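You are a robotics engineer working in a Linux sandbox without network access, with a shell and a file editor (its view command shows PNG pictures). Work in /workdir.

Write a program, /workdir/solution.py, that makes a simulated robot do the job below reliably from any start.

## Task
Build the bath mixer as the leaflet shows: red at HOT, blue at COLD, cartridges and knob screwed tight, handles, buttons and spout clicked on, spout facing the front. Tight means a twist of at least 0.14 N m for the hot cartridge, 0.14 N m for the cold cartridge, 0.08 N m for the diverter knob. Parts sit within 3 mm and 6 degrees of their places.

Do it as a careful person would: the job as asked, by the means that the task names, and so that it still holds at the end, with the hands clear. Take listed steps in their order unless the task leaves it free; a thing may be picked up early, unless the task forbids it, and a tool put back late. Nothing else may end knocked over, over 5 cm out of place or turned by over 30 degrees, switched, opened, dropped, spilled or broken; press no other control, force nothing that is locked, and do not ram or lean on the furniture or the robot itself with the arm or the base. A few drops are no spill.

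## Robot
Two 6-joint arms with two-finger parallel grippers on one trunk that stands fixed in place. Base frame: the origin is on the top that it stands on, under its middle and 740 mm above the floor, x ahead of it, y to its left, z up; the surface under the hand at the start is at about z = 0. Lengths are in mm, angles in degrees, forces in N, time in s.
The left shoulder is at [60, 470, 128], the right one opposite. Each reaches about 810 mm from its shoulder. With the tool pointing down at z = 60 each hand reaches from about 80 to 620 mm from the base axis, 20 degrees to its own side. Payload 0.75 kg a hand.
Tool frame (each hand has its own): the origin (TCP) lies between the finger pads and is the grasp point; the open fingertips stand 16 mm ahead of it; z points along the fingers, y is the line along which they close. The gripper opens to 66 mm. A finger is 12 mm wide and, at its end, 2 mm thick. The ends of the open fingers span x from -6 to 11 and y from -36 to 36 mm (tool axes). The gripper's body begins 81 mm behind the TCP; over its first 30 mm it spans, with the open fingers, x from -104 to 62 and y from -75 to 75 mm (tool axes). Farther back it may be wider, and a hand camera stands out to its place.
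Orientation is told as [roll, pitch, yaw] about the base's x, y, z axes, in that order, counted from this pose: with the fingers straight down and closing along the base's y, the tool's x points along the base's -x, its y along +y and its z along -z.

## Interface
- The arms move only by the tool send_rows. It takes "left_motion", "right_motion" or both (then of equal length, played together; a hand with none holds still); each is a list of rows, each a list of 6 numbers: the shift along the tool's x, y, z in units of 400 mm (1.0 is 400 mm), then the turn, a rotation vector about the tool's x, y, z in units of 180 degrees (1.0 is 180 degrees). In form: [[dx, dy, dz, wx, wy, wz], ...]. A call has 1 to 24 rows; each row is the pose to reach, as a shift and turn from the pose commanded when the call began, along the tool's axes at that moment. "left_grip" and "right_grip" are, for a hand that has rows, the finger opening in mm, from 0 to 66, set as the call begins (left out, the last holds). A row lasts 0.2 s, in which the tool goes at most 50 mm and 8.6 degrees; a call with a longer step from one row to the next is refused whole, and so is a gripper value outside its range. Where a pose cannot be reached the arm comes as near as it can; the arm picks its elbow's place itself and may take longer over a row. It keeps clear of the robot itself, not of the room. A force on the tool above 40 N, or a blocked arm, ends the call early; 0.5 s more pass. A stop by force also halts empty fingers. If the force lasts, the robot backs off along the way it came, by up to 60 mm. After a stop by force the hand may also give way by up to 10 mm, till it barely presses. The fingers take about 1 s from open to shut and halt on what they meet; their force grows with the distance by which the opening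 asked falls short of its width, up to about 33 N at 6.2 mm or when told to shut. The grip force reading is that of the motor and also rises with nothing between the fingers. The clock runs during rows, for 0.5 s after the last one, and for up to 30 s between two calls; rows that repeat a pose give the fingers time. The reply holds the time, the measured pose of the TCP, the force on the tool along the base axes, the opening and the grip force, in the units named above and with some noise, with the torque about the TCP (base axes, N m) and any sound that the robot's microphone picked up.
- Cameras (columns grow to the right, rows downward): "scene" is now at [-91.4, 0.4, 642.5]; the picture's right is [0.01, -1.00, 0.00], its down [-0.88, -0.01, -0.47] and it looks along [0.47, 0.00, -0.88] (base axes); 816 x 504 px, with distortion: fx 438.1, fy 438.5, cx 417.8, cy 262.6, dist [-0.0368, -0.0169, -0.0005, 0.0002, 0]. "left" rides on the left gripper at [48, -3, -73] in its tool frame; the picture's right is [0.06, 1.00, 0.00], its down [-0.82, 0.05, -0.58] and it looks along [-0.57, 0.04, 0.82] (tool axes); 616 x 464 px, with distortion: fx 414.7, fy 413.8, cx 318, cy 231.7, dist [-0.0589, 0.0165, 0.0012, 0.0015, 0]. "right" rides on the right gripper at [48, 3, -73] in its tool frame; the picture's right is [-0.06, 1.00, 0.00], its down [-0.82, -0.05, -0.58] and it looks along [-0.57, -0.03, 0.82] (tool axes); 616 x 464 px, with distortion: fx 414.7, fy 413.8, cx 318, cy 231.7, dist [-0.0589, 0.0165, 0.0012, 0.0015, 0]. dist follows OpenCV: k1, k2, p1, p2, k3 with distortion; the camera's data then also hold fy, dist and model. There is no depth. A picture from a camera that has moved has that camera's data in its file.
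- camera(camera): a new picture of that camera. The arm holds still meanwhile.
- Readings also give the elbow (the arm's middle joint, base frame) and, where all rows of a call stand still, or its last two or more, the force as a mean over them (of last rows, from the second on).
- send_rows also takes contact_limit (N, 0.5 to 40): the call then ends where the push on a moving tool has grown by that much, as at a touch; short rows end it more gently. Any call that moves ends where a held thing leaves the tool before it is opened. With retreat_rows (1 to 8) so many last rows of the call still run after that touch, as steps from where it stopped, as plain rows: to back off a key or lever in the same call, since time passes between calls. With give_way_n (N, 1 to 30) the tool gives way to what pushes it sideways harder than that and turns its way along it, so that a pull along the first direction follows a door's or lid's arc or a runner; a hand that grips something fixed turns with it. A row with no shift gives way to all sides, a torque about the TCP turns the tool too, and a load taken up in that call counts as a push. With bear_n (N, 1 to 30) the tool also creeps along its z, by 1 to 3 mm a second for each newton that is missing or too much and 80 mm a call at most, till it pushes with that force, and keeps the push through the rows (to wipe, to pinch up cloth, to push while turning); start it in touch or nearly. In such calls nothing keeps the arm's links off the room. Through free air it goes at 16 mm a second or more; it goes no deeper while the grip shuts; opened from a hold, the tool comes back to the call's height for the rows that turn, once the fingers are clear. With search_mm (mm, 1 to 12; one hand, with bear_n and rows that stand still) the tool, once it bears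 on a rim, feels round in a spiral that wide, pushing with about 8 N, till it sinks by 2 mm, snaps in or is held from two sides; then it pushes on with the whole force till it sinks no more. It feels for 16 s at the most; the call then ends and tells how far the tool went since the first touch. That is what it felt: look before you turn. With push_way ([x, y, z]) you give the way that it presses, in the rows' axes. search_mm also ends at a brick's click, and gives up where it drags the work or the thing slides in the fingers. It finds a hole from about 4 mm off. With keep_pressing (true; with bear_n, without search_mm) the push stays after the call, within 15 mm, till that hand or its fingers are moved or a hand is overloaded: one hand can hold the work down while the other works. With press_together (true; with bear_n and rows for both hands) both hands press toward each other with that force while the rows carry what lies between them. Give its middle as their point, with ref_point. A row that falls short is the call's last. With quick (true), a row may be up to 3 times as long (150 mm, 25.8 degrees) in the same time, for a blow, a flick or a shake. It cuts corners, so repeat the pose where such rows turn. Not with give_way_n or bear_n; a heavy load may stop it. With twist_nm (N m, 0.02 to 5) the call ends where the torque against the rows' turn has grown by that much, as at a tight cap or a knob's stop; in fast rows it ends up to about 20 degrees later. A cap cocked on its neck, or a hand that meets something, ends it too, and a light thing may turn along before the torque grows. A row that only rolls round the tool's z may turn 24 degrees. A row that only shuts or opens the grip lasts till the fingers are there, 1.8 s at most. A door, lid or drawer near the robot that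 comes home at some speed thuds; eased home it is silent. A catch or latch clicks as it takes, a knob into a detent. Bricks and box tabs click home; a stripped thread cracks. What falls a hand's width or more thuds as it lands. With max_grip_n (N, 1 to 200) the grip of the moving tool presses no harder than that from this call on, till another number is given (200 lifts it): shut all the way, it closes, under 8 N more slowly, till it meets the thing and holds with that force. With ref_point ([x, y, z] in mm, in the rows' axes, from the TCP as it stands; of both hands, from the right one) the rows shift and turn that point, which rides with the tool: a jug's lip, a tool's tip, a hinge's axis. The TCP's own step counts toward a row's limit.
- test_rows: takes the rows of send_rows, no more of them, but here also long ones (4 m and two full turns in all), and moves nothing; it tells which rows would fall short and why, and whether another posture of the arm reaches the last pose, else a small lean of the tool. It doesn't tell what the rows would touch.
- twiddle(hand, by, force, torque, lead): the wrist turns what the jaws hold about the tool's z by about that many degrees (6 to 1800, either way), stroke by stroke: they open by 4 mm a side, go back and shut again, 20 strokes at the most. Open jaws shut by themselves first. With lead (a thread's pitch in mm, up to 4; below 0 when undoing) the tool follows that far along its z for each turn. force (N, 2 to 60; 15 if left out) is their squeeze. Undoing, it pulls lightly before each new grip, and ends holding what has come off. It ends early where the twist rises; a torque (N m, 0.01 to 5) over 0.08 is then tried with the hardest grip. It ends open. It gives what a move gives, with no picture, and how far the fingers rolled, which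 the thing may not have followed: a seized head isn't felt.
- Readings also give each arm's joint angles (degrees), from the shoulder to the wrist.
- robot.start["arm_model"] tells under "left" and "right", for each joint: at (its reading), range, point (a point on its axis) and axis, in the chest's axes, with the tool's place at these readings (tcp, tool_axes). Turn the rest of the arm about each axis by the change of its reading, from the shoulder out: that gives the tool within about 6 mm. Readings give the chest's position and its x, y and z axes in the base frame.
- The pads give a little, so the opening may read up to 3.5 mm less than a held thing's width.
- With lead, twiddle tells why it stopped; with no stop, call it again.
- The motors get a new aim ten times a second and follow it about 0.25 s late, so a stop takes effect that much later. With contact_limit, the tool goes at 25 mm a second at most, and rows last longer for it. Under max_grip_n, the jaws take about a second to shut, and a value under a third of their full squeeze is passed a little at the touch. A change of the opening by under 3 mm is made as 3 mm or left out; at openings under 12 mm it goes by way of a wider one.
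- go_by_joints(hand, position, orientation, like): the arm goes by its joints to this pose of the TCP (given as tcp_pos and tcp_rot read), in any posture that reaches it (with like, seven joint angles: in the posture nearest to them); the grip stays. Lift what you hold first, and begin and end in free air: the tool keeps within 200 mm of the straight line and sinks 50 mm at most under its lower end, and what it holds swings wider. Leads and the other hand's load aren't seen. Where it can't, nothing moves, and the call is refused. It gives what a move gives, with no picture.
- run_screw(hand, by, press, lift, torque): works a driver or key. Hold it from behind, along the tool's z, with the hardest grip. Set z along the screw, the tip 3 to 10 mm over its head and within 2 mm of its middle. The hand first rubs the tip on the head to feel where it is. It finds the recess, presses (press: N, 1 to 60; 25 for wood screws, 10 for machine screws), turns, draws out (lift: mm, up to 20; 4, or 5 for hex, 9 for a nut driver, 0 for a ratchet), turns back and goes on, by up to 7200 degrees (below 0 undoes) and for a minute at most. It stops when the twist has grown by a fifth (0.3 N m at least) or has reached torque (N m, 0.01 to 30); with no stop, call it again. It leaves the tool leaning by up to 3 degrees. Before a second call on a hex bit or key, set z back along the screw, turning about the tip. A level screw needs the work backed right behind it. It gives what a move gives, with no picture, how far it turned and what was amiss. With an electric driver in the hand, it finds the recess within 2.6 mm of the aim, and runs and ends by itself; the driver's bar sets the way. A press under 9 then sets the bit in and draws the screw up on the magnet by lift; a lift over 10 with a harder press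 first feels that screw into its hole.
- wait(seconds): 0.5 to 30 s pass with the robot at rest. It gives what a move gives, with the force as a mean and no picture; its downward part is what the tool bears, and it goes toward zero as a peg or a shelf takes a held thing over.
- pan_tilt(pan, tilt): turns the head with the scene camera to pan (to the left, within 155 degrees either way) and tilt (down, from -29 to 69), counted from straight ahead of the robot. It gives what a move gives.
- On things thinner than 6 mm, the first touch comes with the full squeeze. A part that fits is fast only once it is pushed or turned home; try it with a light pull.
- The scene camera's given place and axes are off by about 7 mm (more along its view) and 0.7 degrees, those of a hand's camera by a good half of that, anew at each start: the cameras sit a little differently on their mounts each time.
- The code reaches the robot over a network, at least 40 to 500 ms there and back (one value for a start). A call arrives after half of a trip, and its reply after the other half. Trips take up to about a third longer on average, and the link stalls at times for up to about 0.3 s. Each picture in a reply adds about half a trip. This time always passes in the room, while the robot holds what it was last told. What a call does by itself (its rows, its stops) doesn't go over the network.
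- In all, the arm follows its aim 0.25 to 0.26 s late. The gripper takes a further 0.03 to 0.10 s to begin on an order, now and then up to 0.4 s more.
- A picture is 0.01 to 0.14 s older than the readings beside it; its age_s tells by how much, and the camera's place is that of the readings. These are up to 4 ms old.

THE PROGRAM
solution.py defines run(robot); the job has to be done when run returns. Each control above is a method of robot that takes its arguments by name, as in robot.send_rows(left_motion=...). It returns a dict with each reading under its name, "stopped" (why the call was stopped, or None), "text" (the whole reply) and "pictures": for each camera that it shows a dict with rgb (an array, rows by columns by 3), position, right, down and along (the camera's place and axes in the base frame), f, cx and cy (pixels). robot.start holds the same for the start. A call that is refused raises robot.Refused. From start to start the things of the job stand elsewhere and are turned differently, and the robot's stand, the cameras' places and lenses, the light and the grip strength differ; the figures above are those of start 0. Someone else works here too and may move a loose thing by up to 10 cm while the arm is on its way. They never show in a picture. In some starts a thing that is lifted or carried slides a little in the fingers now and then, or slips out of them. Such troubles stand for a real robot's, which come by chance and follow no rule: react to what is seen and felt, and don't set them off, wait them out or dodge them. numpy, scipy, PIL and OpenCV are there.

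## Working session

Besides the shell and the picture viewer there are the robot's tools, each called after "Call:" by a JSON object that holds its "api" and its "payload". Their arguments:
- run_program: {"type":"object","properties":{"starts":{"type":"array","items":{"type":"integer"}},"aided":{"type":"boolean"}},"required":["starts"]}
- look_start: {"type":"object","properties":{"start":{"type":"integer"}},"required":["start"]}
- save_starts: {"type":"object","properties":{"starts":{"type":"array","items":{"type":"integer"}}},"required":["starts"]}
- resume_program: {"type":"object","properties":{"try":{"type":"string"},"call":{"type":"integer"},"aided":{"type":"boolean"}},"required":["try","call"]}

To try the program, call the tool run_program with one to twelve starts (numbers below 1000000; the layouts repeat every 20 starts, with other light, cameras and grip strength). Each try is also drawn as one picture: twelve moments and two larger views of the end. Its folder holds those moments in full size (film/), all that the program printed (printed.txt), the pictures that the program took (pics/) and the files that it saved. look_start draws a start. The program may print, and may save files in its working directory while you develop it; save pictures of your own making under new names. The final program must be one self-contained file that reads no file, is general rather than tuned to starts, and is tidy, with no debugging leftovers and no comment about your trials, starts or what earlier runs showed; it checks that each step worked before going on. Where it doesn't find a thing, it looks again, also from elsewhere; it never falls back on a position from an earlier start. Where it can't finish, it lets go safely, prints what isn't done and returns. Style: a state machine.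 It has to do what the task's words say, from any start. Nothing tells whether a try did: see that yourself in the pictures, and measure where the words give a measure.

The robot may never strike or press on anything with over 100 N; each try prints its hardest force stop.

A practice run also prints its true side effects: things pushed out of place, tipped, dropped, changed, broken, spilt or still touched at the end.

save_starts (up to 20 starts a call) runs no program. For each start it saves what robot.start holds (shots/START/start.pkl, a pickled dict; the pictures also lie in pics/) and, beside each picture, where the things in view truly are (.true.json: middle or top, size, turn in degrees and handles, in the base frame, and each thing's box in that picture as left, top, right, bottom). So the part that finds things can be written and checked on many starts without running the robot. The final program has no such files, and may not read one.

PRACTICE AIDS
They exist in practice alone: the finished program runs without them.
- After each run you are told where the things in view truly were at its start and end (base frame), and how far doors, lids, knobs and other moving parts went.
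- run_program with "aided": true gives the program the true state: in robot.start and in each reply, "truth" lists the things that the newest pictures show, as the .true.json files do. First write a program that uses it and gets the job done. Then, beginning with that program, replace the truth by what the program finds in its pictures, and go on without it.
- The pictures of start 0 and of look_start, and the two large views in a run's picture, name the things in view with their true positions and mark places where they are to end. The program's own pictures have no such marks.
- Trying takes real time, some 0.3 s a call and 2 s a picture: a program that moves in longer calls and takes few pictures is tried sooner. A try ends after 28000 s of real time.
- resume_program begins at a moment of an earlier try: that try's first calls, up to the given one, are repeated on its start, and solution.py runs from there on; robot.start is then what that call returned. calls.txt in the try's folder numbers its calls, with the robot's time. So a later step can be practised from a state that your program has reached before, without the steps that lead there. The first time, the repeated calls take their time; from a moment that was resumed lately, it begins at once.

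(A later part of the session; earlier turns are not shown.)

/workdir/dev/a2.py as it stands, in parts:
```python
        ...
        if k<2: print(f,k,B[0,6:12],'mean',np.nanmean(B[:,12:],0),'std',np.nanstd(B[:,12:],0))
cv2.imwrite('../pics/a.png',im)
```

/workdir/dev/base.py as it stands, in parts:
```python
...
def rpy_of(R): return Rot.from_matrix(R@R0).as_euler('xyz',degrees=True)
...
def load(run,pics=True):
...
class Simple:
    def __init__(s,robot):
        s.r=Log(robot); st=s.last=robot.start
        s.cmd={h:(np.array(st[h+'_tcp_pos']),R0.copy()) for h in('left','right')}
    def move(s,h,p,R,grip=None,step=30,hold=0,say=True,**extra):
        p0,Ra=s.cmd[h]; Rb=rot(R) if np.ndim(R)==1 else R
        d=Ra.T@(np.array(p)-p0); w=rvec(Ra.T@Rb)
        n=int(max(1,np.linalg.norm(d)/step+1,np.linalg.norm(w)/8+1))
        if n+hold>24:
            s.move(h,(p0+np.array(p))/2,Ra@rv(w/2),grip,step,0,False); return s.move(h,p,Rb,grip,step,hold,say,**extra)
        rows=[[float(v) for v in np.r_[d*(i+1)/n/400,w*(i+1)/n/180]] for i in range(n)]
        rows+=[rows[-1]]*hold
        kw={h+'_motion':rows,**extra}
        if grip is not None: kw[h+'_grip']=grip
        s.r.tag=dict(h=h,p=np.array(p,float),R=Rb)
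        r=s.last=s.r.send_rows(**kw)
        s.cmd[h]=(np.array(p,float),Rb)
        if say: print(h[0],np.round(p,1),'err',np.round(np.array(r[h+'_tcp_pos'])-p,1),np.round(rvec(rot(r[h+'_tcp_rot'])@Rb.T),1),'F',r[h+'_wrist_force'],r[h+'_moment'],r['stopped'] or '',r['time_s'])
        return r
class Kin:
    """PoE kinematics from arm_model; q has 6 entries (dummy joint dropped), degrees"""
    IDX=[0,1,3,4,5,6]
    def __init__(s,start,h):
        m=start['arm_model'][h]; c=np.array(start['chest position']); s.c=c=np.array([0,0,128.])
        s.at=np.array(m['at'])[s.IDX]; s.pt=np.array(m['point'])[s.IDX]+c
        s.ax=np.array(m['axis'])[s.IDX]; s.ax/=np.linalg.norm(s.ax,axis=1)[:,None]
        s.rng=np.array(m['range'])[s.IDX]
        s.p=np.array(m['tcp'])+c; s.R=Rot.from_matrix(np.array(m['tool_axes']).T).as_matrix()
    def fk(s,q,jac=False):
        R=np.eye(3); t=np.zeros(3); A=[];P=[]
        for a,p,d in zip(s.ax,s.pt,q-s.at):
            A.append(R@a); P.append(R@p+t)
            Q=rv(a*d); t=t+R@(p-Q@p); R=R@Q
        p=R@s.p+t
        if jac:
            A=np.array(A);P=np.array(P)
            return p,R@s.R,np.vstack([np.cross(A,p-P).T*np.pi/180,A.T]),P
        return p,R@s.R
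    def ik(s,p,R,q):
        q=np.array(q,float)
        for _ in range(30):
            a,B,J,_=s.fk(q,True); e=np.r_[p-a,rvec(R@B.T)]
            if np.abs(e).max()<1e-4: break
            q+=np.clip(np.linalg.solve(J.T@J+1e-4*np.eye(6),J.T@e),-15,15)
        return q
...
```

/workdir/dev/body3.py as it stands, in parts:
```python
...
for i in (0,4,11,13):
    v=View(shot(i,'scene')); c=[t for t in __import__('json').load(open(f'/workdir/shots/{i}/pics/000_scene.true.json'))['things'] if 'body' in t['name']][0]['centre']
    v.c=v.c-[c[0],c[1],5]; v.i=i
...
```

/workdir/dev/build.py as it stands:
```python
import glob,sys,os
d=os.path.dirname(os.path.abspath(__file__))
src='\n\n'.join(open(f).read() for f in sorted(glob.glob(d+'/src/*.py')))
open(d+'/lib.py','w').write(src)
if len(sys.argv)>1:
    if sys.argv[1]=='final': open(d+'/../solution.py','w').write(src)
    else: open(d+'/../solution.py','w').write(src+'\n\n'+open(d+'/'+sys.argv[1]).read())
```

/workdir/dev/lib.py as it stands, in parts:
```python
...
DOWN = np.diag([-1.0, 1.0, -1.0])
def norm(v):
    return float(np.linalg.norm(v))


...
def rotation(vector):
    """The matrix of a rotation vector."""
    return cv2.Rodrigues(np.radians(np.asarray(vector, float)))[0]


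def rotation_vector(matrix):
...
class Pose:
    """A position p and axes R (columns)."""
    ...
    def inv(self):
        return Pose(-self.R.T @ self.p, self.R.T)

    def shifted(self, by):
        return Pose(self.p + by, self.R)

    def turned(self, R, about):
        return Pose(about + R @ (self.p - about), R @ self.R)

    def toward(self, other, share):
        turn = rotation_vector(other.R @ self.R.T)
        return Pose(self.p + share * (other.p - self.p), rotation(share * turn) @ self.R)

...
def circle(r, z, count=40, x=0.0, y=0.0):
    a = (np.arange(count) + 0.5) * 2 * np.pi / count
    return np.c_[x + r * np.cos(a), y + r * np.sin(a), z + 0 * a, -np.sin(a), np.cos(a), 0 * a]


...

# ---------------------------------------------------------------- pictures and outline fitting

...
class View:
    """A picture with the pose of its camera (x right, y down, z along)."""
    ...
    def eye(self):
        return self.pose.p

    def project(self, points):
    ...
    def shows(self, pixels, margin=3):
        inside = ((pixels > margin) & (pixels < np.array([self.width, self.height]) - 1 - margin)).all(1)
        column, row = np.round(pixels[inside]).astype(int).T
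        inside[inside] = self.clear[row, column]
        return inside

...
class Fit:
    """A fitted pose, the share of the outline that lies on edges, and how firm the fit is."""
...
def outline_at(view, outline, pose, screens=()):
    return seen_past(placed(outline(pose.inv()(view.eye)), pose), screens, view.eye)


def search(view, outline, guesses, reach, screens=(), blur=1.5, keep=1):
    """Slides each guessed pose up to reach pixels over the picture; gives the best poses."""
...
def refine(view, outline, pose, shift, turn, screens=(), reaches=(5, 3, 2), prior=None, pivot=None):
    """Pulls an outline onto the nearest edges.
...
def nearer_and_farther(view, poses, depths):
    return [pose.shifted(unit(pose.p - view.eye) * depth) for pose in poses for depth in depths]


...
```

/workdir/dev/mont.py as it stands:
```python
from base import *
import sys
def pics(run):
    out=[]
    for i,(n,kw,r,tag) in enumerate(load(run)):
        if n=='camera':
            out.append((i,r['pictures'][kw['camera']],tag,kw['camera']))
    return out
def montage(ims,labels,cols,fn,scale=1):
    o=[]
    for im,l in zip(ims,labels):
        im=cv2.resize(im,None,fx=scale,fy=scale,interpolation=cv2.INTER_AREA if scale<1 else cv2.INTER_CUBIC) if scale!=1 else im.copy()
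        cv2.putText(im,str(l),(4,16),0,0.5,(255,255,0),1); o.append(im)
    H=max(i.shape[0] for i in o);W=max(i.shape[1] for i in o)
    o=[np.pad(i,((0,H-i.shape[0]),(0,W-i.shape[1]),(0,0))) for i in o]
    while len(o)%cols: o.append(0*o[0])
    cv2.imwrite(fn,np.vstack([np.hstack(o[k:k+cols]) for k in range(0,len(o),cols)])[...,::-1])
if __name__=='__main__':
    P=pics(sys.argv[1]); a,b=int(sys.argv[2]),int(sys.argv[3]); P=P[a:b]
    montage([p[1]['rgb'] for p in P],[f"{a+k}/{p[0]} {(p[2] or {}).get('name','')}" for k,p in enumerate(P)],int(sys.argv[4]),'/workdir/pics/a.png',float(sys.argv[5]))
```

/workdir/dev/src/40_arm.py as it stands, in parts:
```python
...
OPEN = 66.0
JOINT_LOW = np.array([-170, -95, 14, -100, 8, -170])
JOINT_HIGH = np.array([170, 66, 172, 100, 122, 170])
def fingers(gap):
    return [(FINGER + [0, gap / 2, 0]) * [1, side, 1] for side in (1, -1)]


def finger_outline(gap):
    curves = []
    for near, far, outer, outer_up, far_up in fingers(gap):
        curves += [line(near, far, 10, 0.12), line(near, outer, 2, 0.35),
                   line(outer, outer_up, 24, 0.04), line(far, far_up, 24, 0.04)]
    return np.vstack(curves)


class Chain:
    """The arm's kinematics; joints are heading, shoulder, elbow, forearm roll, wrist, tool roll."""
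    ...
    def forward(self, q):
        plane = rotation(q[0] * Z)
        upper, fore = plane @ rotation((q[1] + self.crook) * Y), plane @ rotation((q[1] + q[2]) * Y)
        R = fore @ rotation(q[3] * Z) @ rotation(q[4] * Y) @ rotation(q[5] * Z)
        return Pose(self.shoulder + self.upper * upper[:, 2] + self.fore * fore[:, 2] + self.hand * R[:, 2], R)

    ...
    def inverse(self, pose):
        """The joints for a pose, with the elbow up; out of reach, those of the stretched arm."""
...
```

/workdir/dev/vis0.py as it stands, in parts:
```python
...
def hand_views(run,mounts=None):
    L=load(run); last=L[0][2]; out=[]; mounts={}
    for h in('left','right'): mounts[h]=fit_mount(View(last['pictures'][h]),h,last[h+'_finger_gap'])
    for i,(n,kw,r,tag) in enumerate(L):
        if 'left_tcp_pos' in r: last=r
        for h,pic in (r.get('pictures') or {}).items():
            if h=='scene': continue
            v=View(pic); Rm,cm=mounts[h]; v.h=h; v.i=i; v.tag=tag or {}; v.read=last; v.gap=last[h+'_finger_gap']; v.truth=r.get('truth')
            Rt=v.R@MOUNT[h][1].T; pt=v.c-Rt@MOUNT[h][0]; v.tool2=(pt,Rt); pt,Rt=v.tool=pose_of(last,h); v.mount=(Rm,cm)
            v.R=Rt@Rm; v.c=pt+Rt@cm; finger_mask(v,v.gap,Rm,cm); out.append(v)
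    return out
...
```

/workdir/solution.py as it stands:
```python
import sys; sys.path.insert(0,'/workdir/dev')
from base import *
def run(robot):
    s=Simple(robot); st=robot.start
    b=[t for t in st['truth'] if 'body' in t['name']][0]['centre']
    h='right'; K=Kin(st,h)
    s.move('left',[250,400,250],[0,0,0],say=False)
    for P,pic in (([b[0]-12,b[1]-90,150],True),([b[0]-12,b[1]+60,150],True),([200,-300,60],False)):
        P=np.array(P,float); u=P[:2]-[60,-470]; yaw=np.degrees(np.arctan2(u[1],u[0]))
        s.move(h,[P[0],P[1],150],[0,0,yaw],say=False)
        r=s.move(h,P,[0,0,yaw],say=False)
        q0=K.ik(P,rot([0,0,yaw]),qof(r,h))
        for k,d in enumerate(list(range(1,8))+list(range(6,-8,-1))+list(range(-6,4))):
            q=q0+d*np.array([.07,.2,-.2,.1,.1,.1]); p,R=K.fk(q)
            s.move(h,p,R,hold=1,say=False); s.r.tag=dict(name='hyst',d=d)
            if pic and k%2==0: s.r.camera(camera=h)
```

View /workdir/start0/pics/000_scene.png

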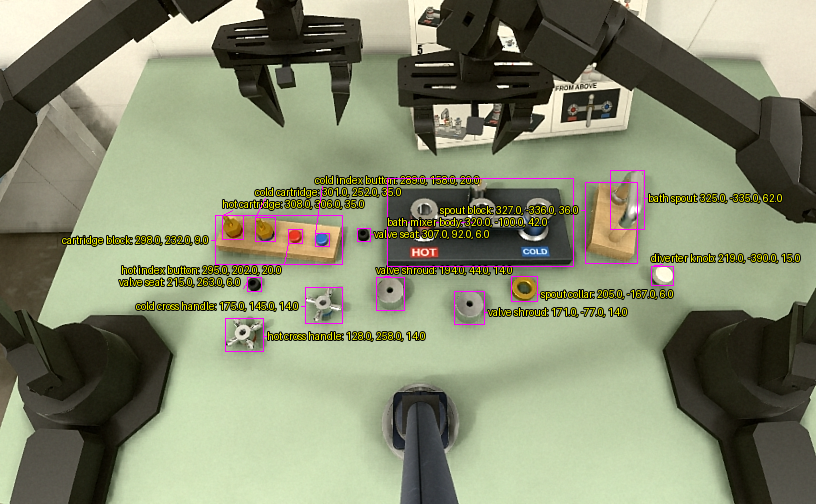

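```bash
cd /workdir/dev; python3 mont.py ../runs/005_start3 7 41 6 0.5; python3 - <<'E'
from vis0 import *
V=hand_views('../runs/005_start3')
for k,v in enumerate(V): print(k,v.i,v.h,v.tag.get('name'),np.round(v.tool[0]),np.round(rpy_of(v.tool[1])),v.gap)
E
```

```text
0 0 right None [ 395. -470.  202.] [-0.  1.  0.] 66.0
1 0 left None [311. 401. 275.] [0. 1. 0.] 66.0
2 3 left fingers [253. 401. 201.] [0. 1. 0.] 66.0
3 5 left fingers [253. 401. 201.] [0. 1. 0.] 50.2
4 7 left fingers [253. 401. 201.] [0. 1. 0.] 35.0
5 9 left fingers [252. 401. 201.] [0. 1. 0.] 20.1
6 11 left fingers [252. 401. 201.] [0. 1. 0.] 7.9
7 13 left fingers [252. 401. 200.] [0. 0. 0.] 0.0
8 15 left fingers [252. 401. 200.] [0. 0. 0.] 66.0
9 19 left valve seat [277. 540.  57.] [ 0.  0. 18.] 66.0
10 21 left valve seat [277. 542.  28.] [ 0.  0. 18.] 66.0
11 23 left valve seat [275. 541.  51.] [ 0.  1. 18.] 66.0
12 25 left valve seat [251. 530.  36.] [  0. -23.  18.] 66.0
13 29 left valve shroud [260. 358.  94.] [ -9.   7. -35.] 66.0
14 31 left valve shroud [251. 356.  64.] [ -9.   7. -35.] 66.0
15 33 left valve shroud [255. 360.  88.] [ -9.   8. -35.] 66.0
16 35 left valve shroud [212. 382.  59.] [-10. -27. -30.] 66.0
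17 39 left hot cross handle [328. 255.  87.] [-10.   6. -43.] 66.0
18 41 left hot cross handle [321. 253.  57.] [-10.   6. -43.] 66.0
19 43 left hot cross handle [322. 254.  76.] [-10.   8. -43.] 66.0
20 45 left hot cross handle [284. 282.  49.] [-11. -28. -37.] 66.0
21 49 left hot cartridge [422. 428.  93.] [-5. 11. -9.] 66.0
22 51 left hot cartridge [418. 428.  64.] [-5. 10. -9.] 66.0
23 53 left hot cartridge [421. 427.  83.] [-5. 12. -9.] 66.0
24 55 left hot cartridge [370. 430.  44.] [ -6. -24.  -6.] 66.0
25 57 left cold cartridge [421. 371.  92.] [ -7.  10. -18.] 66.0
26 59 left cold cartridge [418. 372.  67.] [ -7.  10. -18.] 66.0
27 61 left cold cartridge [419. 371.  86.] [ -7.  11. -18.] 66.0
28 63 left cold cartridge [382. 378.  64.] [ -6. -28. -18.] 65.7
29 65 left hot index button [413. 322.  62.] [ -8.   9. -26.] 66.0
30 67 left hot index button [410. 318.  39.] [ -8.   9. -25.] 65.7
31 69 left hot index button [409. 318.  53.] [ -8.  10. -26.] 66.0
32 71 left hot index button [380. 330.  52.] [ -7. -29. -24.] 65.7
33 77 right spout collar [ 184. -166.   58.] [-0.  1. 68.] 66.0
34 79 right spout collar [ 184. -166.   27.] [-0.  1. 68.] 66.0
35 81 right spout collar [ 183. -169.   46.] [ 0.  2. 68.] 66.0
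36 83 right spout collar [ 167. -205.   22.] [ -0. -34.  68.] 66.0
37 87 right diverter knob [  85. -323.   74.] [-0.  0. 81.] 66.0
38 89 right diverter knob [  85. -322.   45.] [-0.  0. 81.] 66.0
39 91 right diverter knob [  85. -324.   71.] [-0.  1. 81.] 66.0
40 95 right spout [ 329. -283.  186.] [-0.  2. 36.] 66.0
41 99 right spout [ 244. -343.  114.] [ -0. -35.  35.] 66.0
42 101 right spout [ 300. -382.  112.] [  1. -35.  75.] 66.0
43 105 right body [317. -93. 217.] [ 0.  1. 56.] 66.0
44 107 right body [319. -91. 140.] [ 0.  1. 56.] 66.0
45 109 right body [319. -91. 106.] [-0.  1. 56.] 66.0
46 111 right body [317. -93. 109.] [-2.  1. -4.] 66.0
47 113 right body [318. -93. 110.] [ 1.  2. 86.] 66.0
48 115 right body [ 276. -156.  101.] [ -0. -33.  56.] 66.0
49 117 right body [ 240. -103.  104.] [ -1. -35.   7.] 66.0
50 121 right body [318.   1. 203.] [-0.  1. 61.] 66.0
51 123 right body [315.  -6. 106.] [-0.  3. 61.] 66.0
52 125 right body [317.  -4.  80.] [-0.  2. 61.] 66.0
53 127 right body [316.  -4.  90.] [-2.  1.  2.] 66.0
54 129 right body [317.  -4.  94.] [ 1.  2. 91.] 66.0
55 131 right body [281. -68.  91.] [ -1. -34.  63.] 66.0
56 133 right body [241. -21.  91.] [ -1. -35.  12.] 66.0
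```

View /workdir/pics/a.png

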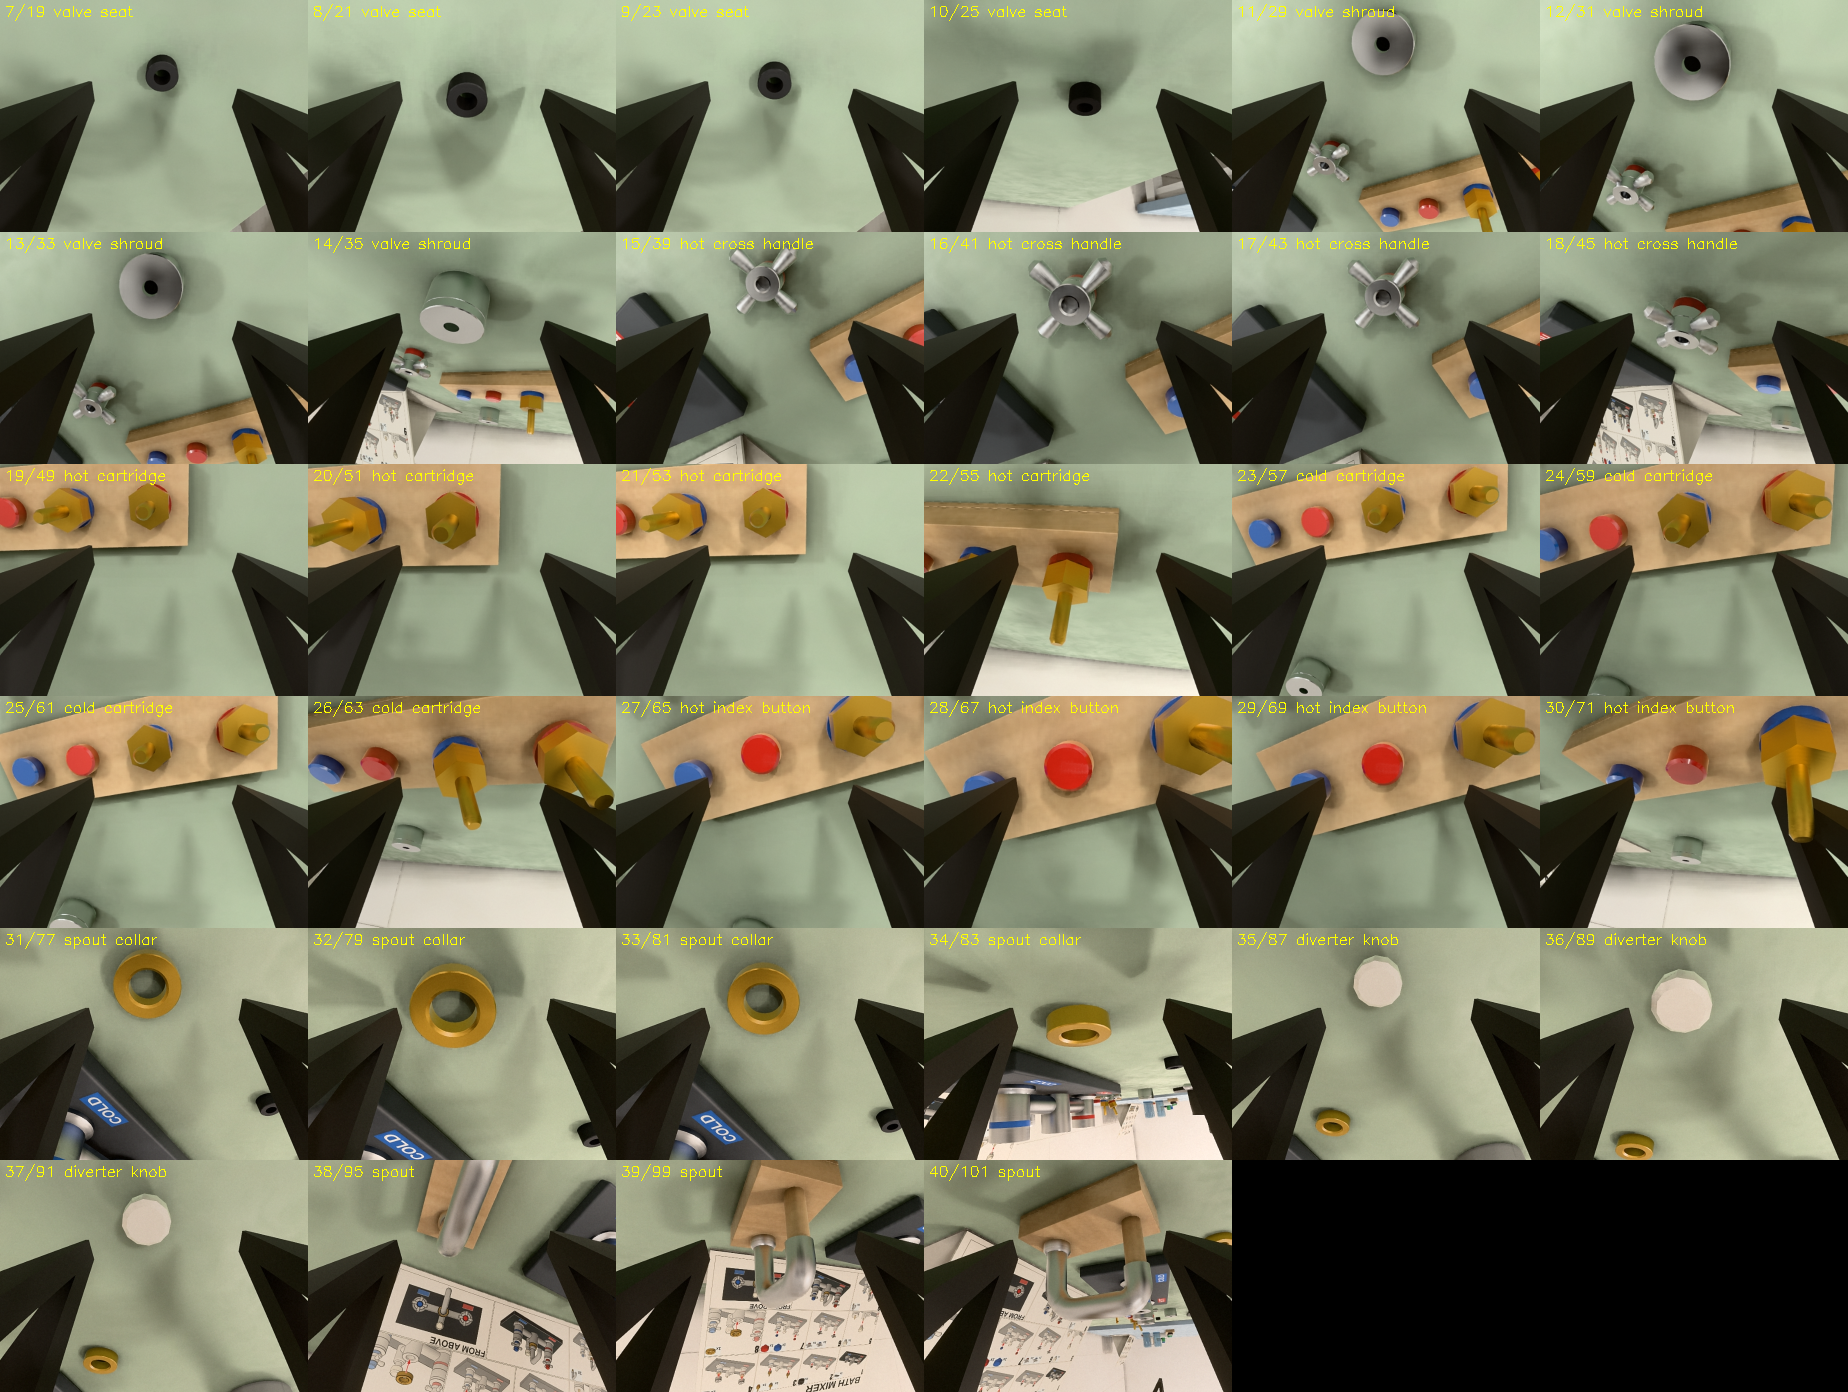

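```bash
cd /workdir/dev; cat >> src/40_arm.py <<'E'


# What may be wrong in an arm's readings, and by about how much: the zeros of the joints, the
# bending of shoulder and elbow under the arm's weight, the place of the shoulder, that of the tool.
ERRORS = np.array([1.0, 1.2, 1.2, 3.0, 3.0, 2.5, 0.6, 0.6, 6, 6, 3, 0.2, 0.2, 1.5, 1.5, 1.5, 0.5, 0.5])
PLAY = np.array([0.07, 0.42, 0.36, 0.15, 0.15, 0.08])
LEVER = np.radians([450, 500, 380, 200, 200, 40])


class Arm:
    """One arm. Poses going in and out are true ones, as far as the calibration knows them."""

    def __init__(self, robot, side):
        self.robot, self.side = robot, side
        self.chain = Chain(robot.start["arm_model"][side], robot.start["chest position"])
        self.errors = np.zeros(len(ERRORS))
        self.sightings = []
        self.note(robot.start)
        self.aim = self.q.copy()
        self.sense = np.zeros(6)
        self.fit_mount(View(robot.start["pictures"][side]))

    def note(self, reply):
        self.reply = reply
        roll, pitch, yaw = reply[self.side + "_tcp_rot"]
        axes = rotation(yaw * Z) @ rotation(pitch * Y) @ rotation(roll * X) @ DOWN
        self.q = self.chain.inverse(Pose(reply[self.side + "_tcp_pos"], axes))
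        self.gap = reply[self.side + "_finger_gap"]

    # ---- the camera and the calibration

    def fit_mount(self, view):
        """Finds the camera's place on the hand from the fingers in its picture."""
        view.pose = self.chain.forward(self.q).inv() @ view.pose
        guesses = nearer_and_farther(view, [Pose()], range(-11, 12, 2))
        tips = finger_outline(self.gap)
        guess = search(view, lambda eye: tips[tips[:, 2] > 0], guesses, 34)[0]
        fit = refine(view, lambda eye: tips, guess, (3, 3, 4), 0.25, reaches=(6, 3, 2), prior=Pose(),
                     pivot=view.eye)
        self.mount = fit.pose.inv() @ view.pose
        return fit

    def look(self):
        view = View(self.robot.camera(camera=self.side)["pictures"][self.side])
        self.place_view(view)
        return view

    def place_view(self, view):
        view.pose = self.mount
        covered = np.zeros((view.height, view.width), np.uint8)
        share = np.linspace(0, 1, 12)[:, None]
        for side, (near, far, outer, outer_up, far_up) in zip((1, -1), fingers(self.gap)):
            edge = view.project(np.vstack([far_up + (far - far_up) * share, near,
                                           outer + (outer_up - outer) * share * 1.25]))
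            beyond = view.width / 2 + side * view.width
            edge = np.vstack([edge, [beyond, edge[-1, 1]], [beyond, 2 * view.height],
                              [edge[0, 0], 2 * view.height]])
            cv2.fillPoly(covered, [np.round(edge).astype(np.int32)], 1)
        view.clear = cv2.dilate(covered, np.ones((9, 9), np.uint8)) == 0
        view.pose = self.tool @ self.mount

    def corrections(self, q, errors):
        """What the errors add to the joints, and how they move the shoulder and the tool."""
        upper, fore = np.sin(np.radians([q[1] + self.chain.crook, q[1] + q[2]]))
        sag = np.array([0, errors[6] * (upper + 0.6 * fore - 0.8), errors[7] * (fore - 0.8), 0, 0, 0])
        base = Pose(errors[8:11]).turned(rotation([*errors[11:13], 0]), self.chain.shoulder)
        return errors[:6] + sag, base, Pose(errors[13:16], rotation([*errors[16:18], 0]))

    def actual(self, q, errors=None):
        offsets, base, tip = self.corrections(q, self.errors if errors is None else errors)
        return base @ self.chain.forward(q + offsets) @ tip

    def joints(self, pose):
        """The readings that the joints give when the tool truly is at the pose."""
        q = self.chain.inverse(pose)
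        for _ in range(2):
            offsets, base, tip = self.corrections(q, self.errors)
            q = self.chain.inverse(base.inv() @ pose @ tip.inv()) - offsets
        return q

    @property
    def tool(self):
        return self.actual(self.q)

    def calibrate(self, fit, known):
        """Learns from a thing at a known pose, just fitted about its origin in a picture."""
        firmness = np.linalg.inv(np.linalg.inv(fit.information + 1e-6 * np.eye(6))
                                 + np.diag(np.repeat([0.5, 0.12], 3) ** 2))
        self.sightings.append((self.q, self.tool.inv() @ fit.pose, known, np.linalg.cholesky(firmness).T))

        def misses(scaled):
            out = [scaled]
            for q, seen, there, weight in self.sightings:
                pose = self.actual(q, scaled * ERRORS) @ seen
                miss = weight @ np.r_[pose.p - there.p, rotation_vector(pose.R @ there.R.T)]
                out.append(miss / (1 + miss @ miss / 25) ** 0.25)
            return np.concatenate(out)

        self.errors = least_squares(misses, self.errors / ERRORS, max_nfev=8).x * ERRORS

    # ---- moving

    def reaches(self, pose):
        q = self.joints(pose)
        return bool(np.all((q > JOINT_LOW) & (q < JOINT_HIGH)))

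    def send(self, aims, grip=None, **options):
        """Commands the joints of aims, one row each."""
        start = self.chain.forward(self.aim).inv()
        steps = [start @ self.chain.forward(q) for q in aims]
        options[self.side + "_motion"] = [np.r_[step.p / 400, rotation_vector(step.R) / 180].tolist()
                                          for step in steps]
        if grip is not None:
            options[self.side + "_grip"] = float(np.clip(grip, 0, OPEN))
        self.note(self.robot.send_rows(**options))
        self.aim = aims[-1]
        if self.reply["stopped"]:
            self.rebase()
        return not self.reply["stopped"]

    def rebase(self):
        """After a call that ends where it likes, the command is about where the arm is."""
        self.aim, self.sense = self.q.copy(), np.zeros(6)

    def follow(self, path, pace=40.0, **options):
        """Runs the joints along a path, leading each by its play; pace is the longest step."""
        centre = self.aim - self.q - self.sense * PLAY
        aims, last, before = [], self.q, self.aim
        for q in path:
            self.sense = np.where(np.abs(q - last) * LEVER > 0.15, np.sign(q - last), self.sense)
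            aim = q + centre + self.sense * PLAY
            step = self.chain.forward(last).inv() @ self.chain.forward(q)
            jump = self.chain.forward(before).inv() @ self.chain.forward(aim)
            rows = int(max(norm(step.p) / pace, norm(jump.p) / 44, norm(rotation_vector(jump.R)) / 7.5)) + 1
            aims += list(np.linspace(before, aim, rows + 1)[1:])
            last, before = q, aim
        return all(self.send(aims[k:k + 24], **options) for k in range(0, len(aims), 24))

    def straight(self, pose, spacing=30.0):
        """The path of the joints on a straight line to the pose."""
        start = self.tool
        count = int(max(norm(pose.p - start.p) / spacing, norm(rotation_vector(pose.R @ start.R.T)) / 7)) + 1
        return [self.joints(start.toward(pose, share)) for share in np.arange(1, count + 1) / count]

    def move(self, pose, pace=30.0, **options):
        return self.follow(self.straight(pose, min(pace, 30.0)), pace + 0.1, **options)

    def settle(self, pose, within=0.5, tries=6):
        """Moves to the pose and corrects till the tool is that near it, sideways."""
        for _ in range(tries):
            miss = self.tool.inv() @ pose
            if norm(miss.p[:2]) < within and abs(miss.p[2]) < 1 + within and norm(rotation_vector(miss.R)) < 1:
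                return True
            if not self.move(pose):
                return False
        return norm(self.tool.p - pose.p) < 1.5 + 2 * within

    def grip(self, opening, **options):
        return self.send([self.aim], opening, **options)
E
python3 build.py; cat > t1.py <<'E'
from lib import *
import pickle, json, time
from base import load
np.set_printoptions(suppress=True,linewidth=200,precision=2)
class Fake:
    def __init__(s,st): s.start=st
for i in range(20):
    st=pickle.load(open(f'../shots/{i}/start.pkl','rb'))
    for h in('left','right'):
        t=time.time(); a=Arm(Fake(st),h); v=View(st['pictures'][h]); nom=a.chain.forward(a.q).inv()@v.pose
        f=a.fit_mount(v)
        print(i,h,a.mount.p-nom.p,rotation_vector(a.mount.R@nom.R.T),round(f.support,2),f.count,round(time.time()-t,2))
E
python3 t1.py
```

```text
0 left [ 2.1  -1.43 -0.7 ] [-0.    0.13  0.15] 0.99 117 0.1
0 right [-3.03  5.9  -3.29] [ 0.23 -0.02  0.1 ] 0.95 120 0.1
1 left [ 1.74  0.91 -6.37] [-0.19  0.03 -0.05] 0.9 120 0.09
1 right [-3.68  3.36 -4.43] [0.03 0.11 0.16] 0.86 120 0.08
2 left [ 5.48 -5.89 -2.02] [ 0.14 -0.07  0.01] 1.0 116 0.09
2 right [-5.88 -0.66  2.99] [ 0.26 -0.26  0.56] 0.88 113 0.08
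3 left [ 2.49 -3.23  4.05] [-0.37  0.43  0.05] 0.99 111 0.08
3 right [-2.   -2.27  6.96] [ 0.16 -0.1   0.25] 0.99 108 0.08
4 left [-0.31 -0.39 -7.8 ] [-0.37 -0.17  0.09] 0.89 120 0.09
4 right [0.57 1.86 2.57] [ 0.22  0.03 -0.24] 0.92 115 0.09
5 left [-0.76  0.69  3.66] [ 0.11  0.11 -0.15] 1.0 115 0.09
5 right [5.97 1.76 1.  ] [0.03 0.03 0.38] 0.99 115 0.09
6 left [-2.06 -1.86 -2.25] [-0.17 -0.23 -0.19] 0.99 119 0.09
6 right [-2.22  2.08  2.75] [ 0.02 -0.24 -0.21] 0.94 116 0.09
7 left [-2.41  0.11  1.06] [-0.32  0.31 -0.3 ] 0.91 117 0.1
7 right [ 0.05  1.12 -1.07] [-0.12  0.14  0.11] 0.94 118 0.1
8 left [-2.64 -1.79  1.36] [-0.3  -0.01 -0.02] 0.87 115 0.1
8 right [1.95 0.15 1.26] [-0.06 -0.04  0.06] 0.84 115 0.1
9 left [-1.83 -0.34  5.  ] [-0.29  0.04  0.42] 0.99 111 0.09
9 right [ 7.43 -3.08 -5.01] [ 0.26 -0.22  0.03] 0.89 119 0.1
10 left [0.6  0.92 1.57] [-0.18  0.18 -0.6 ] 1.0 115 0.1
10 right [2.56 0.74 3.46] [-0.09  0.11  0.37] 1.0 113 0.1
11 left [0.88 0.1  6.31] [-0.13  0.09 -0.12] 1.0 112 0.09
11 right [-0.19 -1.09  6.67] [0.31 0.19 0.25] 0.88 109 0.09
12 left [-6.42 -0.12  3.59] [-0.48  0.02  0.15] 0.98 113 0.09
12 right [ 2.09  1.16 -7.4 ] [ 0.    0.03 -0.11] 0.88 120 0.09
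13 left [ 2.15  1.19 -8.12] [ 0.24 -0.28 -0.14] 0.97 120 0.08
13 right [ 0.04  3.78 -4.82] [ 0.02 -0.25  0.14] 0.93 120 0.08
14 left [-3.9  -1.3  -2.07] [-0.56  0.13 -0.06] 0.97 119 0.09
14 right [ 3.17 -0.42  3.33] [ 0.13 -0.02  0.19] 0.9 113 0.09
15 left [ 0.53 -0.59 -6.19] [-0.58 -0.02  0.15] 0.89 120 0.09
15 right [ 1.63  1.29 -0.6 ] [-0.28 -0.02 -0.35] 0.9 117 0.1
16 left [-0.71  3.38  3.32] [-0.1   0.2  -0.19] 0.95 114 0.1
16 right [-2.4   1.3   2.63] [-0.    0.16  0.07] 0.88 116 0.11
17 left [-5.3  -0.5  -0.48] [-0.14  0.4  -0.29] 0.98 118 0.11
17 right [ 3.   -1.04 -1.75] [0.26 0.11 0.08] 0.88 117 0.1
18 left [-0.6  -0.4   4.72] [-0.25 -0.15 -0.01] 1.0 113 0.1
18 right [-0.01  0.52  2.48] [-0.11 -0.2  -0.02] 0.89 115 0.1
19 left [ 1.61 -2.73 -3.35] [ 0.19  0.06 -0.06] 0.96 119 0.1
19 right [ 2.39 -0.21 -1.51] [-0.02  0.2   0.4 ] 1.0 117 0.1
```

```bash
cd /workdir/dev; cat >> src/30_body.py <<'E'


def fit_body(view, body, doubt, screens=()):
    """Fits the body in a hand's picture; doubt is by how many degrees the hand may be off."""
    along = view.pose.R[:, 2]
    spread = np.linspace(-doubt, doubt, 2 * int(doubt / 2) + 1) if doubt >= 2 else [0]
    guesses = [body.turned(rotation(spin * along), view.eye).shifted(3 * depth * along)
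               for spin in spread for depth in spread]
    fits = [refine(view, body_outline, guess, 3 * doubt, doubt, screens, (7, 5, 3, 2), body, view.eye)
            for guess in search(view, body_outline, guesses, 10 + 14 * doubt, screens, 2.0, 2)]
    best = max(fits, key=lambda fit: fit.support, default=Fit(body))
    return refine(view, body_outline, best.pose, 10 * doubt, 3 * doubt, screens, (2,), body)
E
python3 build.py; cat > dv.py <<'E'
from lib import *
import pickle, json, time
from base import load
from mont import montage
np.set_printoptions(suppress=True,linewidth=200,precision=2)
class Fake:
    def __init__(s,st): s.start=st
def replay(run):
    """yields (index, arm, view, tag, truth) with the arm's state at each hand picture"""
    L=load(run); st=L[0][2]; arms={h:Arm(Fake(st),h) for h in('left','right')}
    for i,(n,kw,r,tag) in enumerate(L):
        if 'left_tcp_pos' in r:
            for a in arms.values(): a.note(r)
        if n=='camera' and kw['camera']!='scene':
            a=arms[kw['camera']]; v=View(r['pictures'][a.side]); a.place_view(v)
            yield i,a,v,tag or {},r.get('truth')
def draw(v,curve,col=(0,255,0),z=1,im=None):
    if im is None: im=cv2.resize(v.rgb,None,fx=z,fy=z,interpolation=cv2.INTER_CUBIC)
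    uv=v.project(curve[:,:3]); uv=uv[v.shows(uv,0)]
    for p in (uv+.5)*z-.5: cv2.circle(im,(int(p[0]*16),int(p[1]*16)),12,col,-1,cv2.LINE_AA,4)
    return im
def truth_of(i):
    return json.load(open(f'/workdir/shots/{i}/pics/000_scene.true.json'))
E
cat > t2.py <<'E'
from dv import *
import sys
print(truth_of(3)[:2] if isinstance(truth_of(3),list) else truth_of(3).keys())
T=truth_of(3); T=T if isinstance(T,list) else T['things']
b=[t for t in T if 'body' in t['name']][0]; body=Pose([*b['centre'][:2],0]); ims=[]
for i,a,v,tag,truth in replay('../runs/005_start3'):
    if tag.get('name')!='body': continue
    t=time.time(); f=fit_body(v,body,5 if not a.sightings else 2); t1=time.time()-t
    print(i,f.pose.p-body.p,rotation_vector(f.pose.R),round(f.support,2),f.count,np.sqrt(np.diag(np.linalg.inv(f.information))),round(t1,2),end=' ')
    ims.append(draw(v,outline_at(v,body_outline,f.pose)))
    t=time.time(); a.calibrate(f,body); print(round(time.time()-t,2))
print(a.errors)
montage(ims,range(99),4,'../pics/a.png',0.7)
E
python3 t2.py
```

```text
dict_keys(['time_s', 'things'])Traceback (most recent call last):
  File "/workdir/dev/t2.py", line 5, in <module>
    b=[t for t in T if 'body' in t['name']][0]; body=Pose([*b['centre'][:2],0]); ims=[]
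      ~~~~~~~~~~~~~~~~~~~~~~~~~~~~~~~~~~~~~^^^
IndexError: list index out of range
```

```bash
cd /workdir/dev; python3 -c "
import json
T=json.load(open('../shots/3/pics/000_scene.true.json'))['things']
for t in T: print(t)
"; python3 - <<'E'
import pickle
for i in range(20):
    import json
    T=json.load(open(f'/workdir/shots/{i}/pics/000_scene.true.json'))['things']
    print(i,len(T),[ (t['centre'][:2]) for t in T if 'body' in t['name']])
E
```

```text
{'name': 'valve seat', 'centre': [279.0, 541.0, 6.0], 'size': [20.0, 19.0, 12.0], 'yaw': -140.0, 'tilt': 0, 'foot_top_z': [0.0, 12.0], 'box': [118, 217, 133, 231]}
{'name': 'valve shroud', 'centre': [563.0, 231.0, 14.0], 'size': [42.0, 42.0, 28.0], 'yaw': -9.0, 'tilt': 0, 'foot_top_z': [0.0, 28.0], 'box': [328, 102, 353, 128]}
{'name': 'valve seat', 'centre': [139.0, -9.0, 6.0], 'size': [20.0, 19.0, 12.0], 'yaw': 147.0, 'tilt': 0, 'foot_top_z': [0.0, 12.0], 'box': [439, 336, 453, 352]}
{'name': 'valve shroud', 'centre': [234.0, 350.0, 14.0], 'size': [42.0, 42.0, 28.0], 'yaw': 127.0, 'tilt': 0, 'foot_top_z': [0.0, 28.0], 'box': [206, 241, 240, 273]}
{'name': 'spout collar', 'centre': [185.0, -162.0, 6.0], 'size': [39.0, 39.0, 11.0], 'yaw': 178.0, 'tilt': 0, 'foot_top_z': [0.0, 11.0], 'box': [539, 312, 568, 340]}
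{'name': 'hot cartridge', 'centre': [397.0, 417.0, 35.0], 'size': [27.0, 28.0, 58.0], 'yaw': -91.0, 'tilt': 0, 'foot_top_z': [6.0, 64.0], 'box': [205, 152, 225, 177]}
{'name': 'hot cross handle', 'centre': [303.0, 245.0, 14.0], 'size': [58.0, 58.0, 27.0], 'yaw': -79.0, 'tilt': 0, 'foot_top_z': [0.0, 27.0], 'box': [280, 209, 317, 242]}
{'name': 'hot index button', 'centre': [395.0, 312.0, 20.0], 'size': [21.0, 21.0, 17.0], 'yaw': -91.0, 'tilt': 0, 'foot_top_z': [11.0, 28.0], 'box': [267, 169, 280, 182]}
{'name': 'cold cartridge', 'centre': [396.0, 362.0, 35.0], 'size': [27.0, 28.0, 58.0], 'yaw': -91.0, 'tilt': 0, 'foot_top_z': [6.0, 64.0], 'box': [236, 155, 255, 180]}
{'name': 'cold cross handle', 'centre': [104.0, 180.0, 14.0], 'size': [58.0, 58.0, 27.0], 'yaw': -84.0, 'tilt': 0, 'foot_top_z': [0.0, 27.0], 'box': [287, 328, 330, 369]}
{'name': 'cold index button', 'centre': [394.0, 267.0, 20.0], 'size': [21.0, 21.0, 17.0], 'yaw': -91.0, 'tilt': 0, 'foot_top_z': [11.0, 28.0], 'box': [293, 172, 306, 186]}
{'name': 'bath spout', 'centre': [331.0, -281.0, 62.0], 'size': [30.0, 114.0, 113.0], 'yaw': -79.0, 'tilt': 0, 'foot_top_z': [5.0, 118.0], 'box': [614, 190, 668, 257]}
{'name': 'diverter knob', 'centre': [85.0, -318.0, 15.0], 'size': [28.0, 28.0, 29.0], 'yaw': 81.0, 'tilt': 0, 'foot_top_z': [0.0, 29.0], 'box': [661, 393, 688, 416]}
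{'name': 'spout block', 'centre': [333.0, -280.0, 36.0], 'size': [70.0, 130.0, 72.0], 'yaw': -79.0, 'tilt': 0, 'foot_top_z': [0.0, 73.0], 'box': [593, 207, 665, 287]}
{'name': 'cartridge block', 'centre': [395.0, 342.0, 9.0], 'size': [200.0, 60.0, 18.0], 'yaw': -91.0, 'tilt': 0, 'foot_top_z': [0.0, 18.0], 'box': [198, 157, 320, 202]}
{'name': 'mixer leaflet', 'centre': [545.0, -91.0, 133.0], 'size': [420.0, 193.0, 265.0], 'yaw': -84.0, 'tilt': 0, 'foot_top_z': [0.0, 265.0], 'box': [391, -19, 685, 184]}
0 16 [[320.0, -100.0]]
1 16 [[370.0, -50.0]]
2 16 [[370.0, -50.0]]
3 16 []
4 16 [[370.0, -50.0]]
5 16 [[320.0, 50.0]]
6 16 [[320.0, -100.0]]
7 16 [[370.0, -100.0]]
8 16 [[370.0, 0.0]]
9 16 [[370.0, -50.0]]
10 15 []
11 16 [[370.0, -150.0]]
12 16 [[370.0, -50.0]]
13 16 [[320.0, -50.0]]
14 16 [[370.0, -50.0]]
15 16 [[370.0, -50.0]]
16 16 [[370.0, -100.0]]
17 16 [[370.0, -50.0]]
18 16 [[370.0, 0.0]]
19 15 []
```

```bash
cd /workdir/dev; cat >> dv.py <<'E'
def run_truth(run):
    out={}
    for n,kw,r,tag in load(run,False):
        for t in r.get('truth') or []:
            if not any(o['name']==t['name'] and norm(np.subtract(o['centre'],t['centre']))<15 for o in out.values()): out[len(out)]=t
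    return list(out.values())
def true_body(run):
    return Pose([*[t for t in run_truth(run) if 'body' in t['name']][0]['centre'][:2],0])
E
sed -i '/^print(truth_of/d;/^T=truth_of/d;s/^b=\[t for.*/body=true_body("..\/runs\/005_start3"); ims=[]/' t2.py; python3 t2.py
```

```text
105 [ -0.27 -17.1   -4.46] [-2.44  0.83  1.02] 0.8 379 [0.13 0.19 0.23 0.1  0.1  0.05] 0.27 0.02
107 [ 0.23 -0.64  0.11] [-0.02  0.02 -0.15] 0.81 355 [0.09 0.11 0.1  0.06 0.07 0.03] 0.12 0.02
109 [ 0.53 -0.55 -0.12] [-0.13 -0.06 -0.06] 0.83 357 [0.08 0.08 0.06 0.04 0.06 0.03] 0.12 0.03
111 [-0.57  1.96  0.21] [ 0.12 -0.23  0.27] 0.86 172 [0.2  0.11 0.21 0.1  0.09 0.12] 0.1 0.05
113 [ 0.28 -0.01  0.24] [ 0.13  0.08 -0.09] 0.85 453 [0.06 0.08 0.07 0.04 0.05 0.03] 0.14 0.06
115 [ 1.1  -0.73 -0.77] [ 0.15  0.22 -0.13] 0.73 422 [0.15 0.18 0.07 0.04 0.08 0.07] 0.13 0.07
117 [ 0.86 -0.08  0.23] [ 0.12 -0.19  0.07] 0.77 248 [0.25 0.1  0.16 0.09 0.11 0.1 ] 0.11 0.08
121 [-3.6  -6.08 -6.86] [-1.05  0.55 -0.08] 0.85 310 [0.14 0.2  0.34 0.13 0.1  0.07] 0.13 0.13
123 [0.92 1.45 2.01] [ 0.01 -0.11 -0.02] 0.84 286 [0.09 0.14 0.14 0.07 0.06 0.05] 0.1 0.15
125 [0.4  0.23 1.11] [-0.05 -0.05 -0.04] 0.8 270 [0.09 0.12 0.11 0.06 0.06 0.05] 0.11 0.17
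127 [0.49 0.56 0.64] [-0.05 -0.13  0.02] 0.79 182 [0.11 0.08 0.08 0.07 0.08 0.06] 0.11 0.15
129 [-0.07  0.32  0.46] [-0.    0.01 -0.01] 0.87 317 [0.08 0.11 0.11 0.05 0.06 0.04] 0.12 0.14
131 [ 0.34 -0.85  0.72] [ 0.04 -0.02 -0.22] 0.67 367 [0.17 0.14 0.06 0.04 0.11 0.06] 0.11 0.13
133 [ 0.2  -0.27  0.19] [-0.01 -0.05  0.14] 0.76 233 [0.15 0.07 0.07 0.05 0.12 0.07] 0.11 0.15
[ 0.07 -0.07 -0.18  0.21 -2.3   1.1  -0.21  0.96 -8.79  0.01  0.3   0.11  0.3  -1.61 -0.07  0.16 -0.19 -0.12]
```

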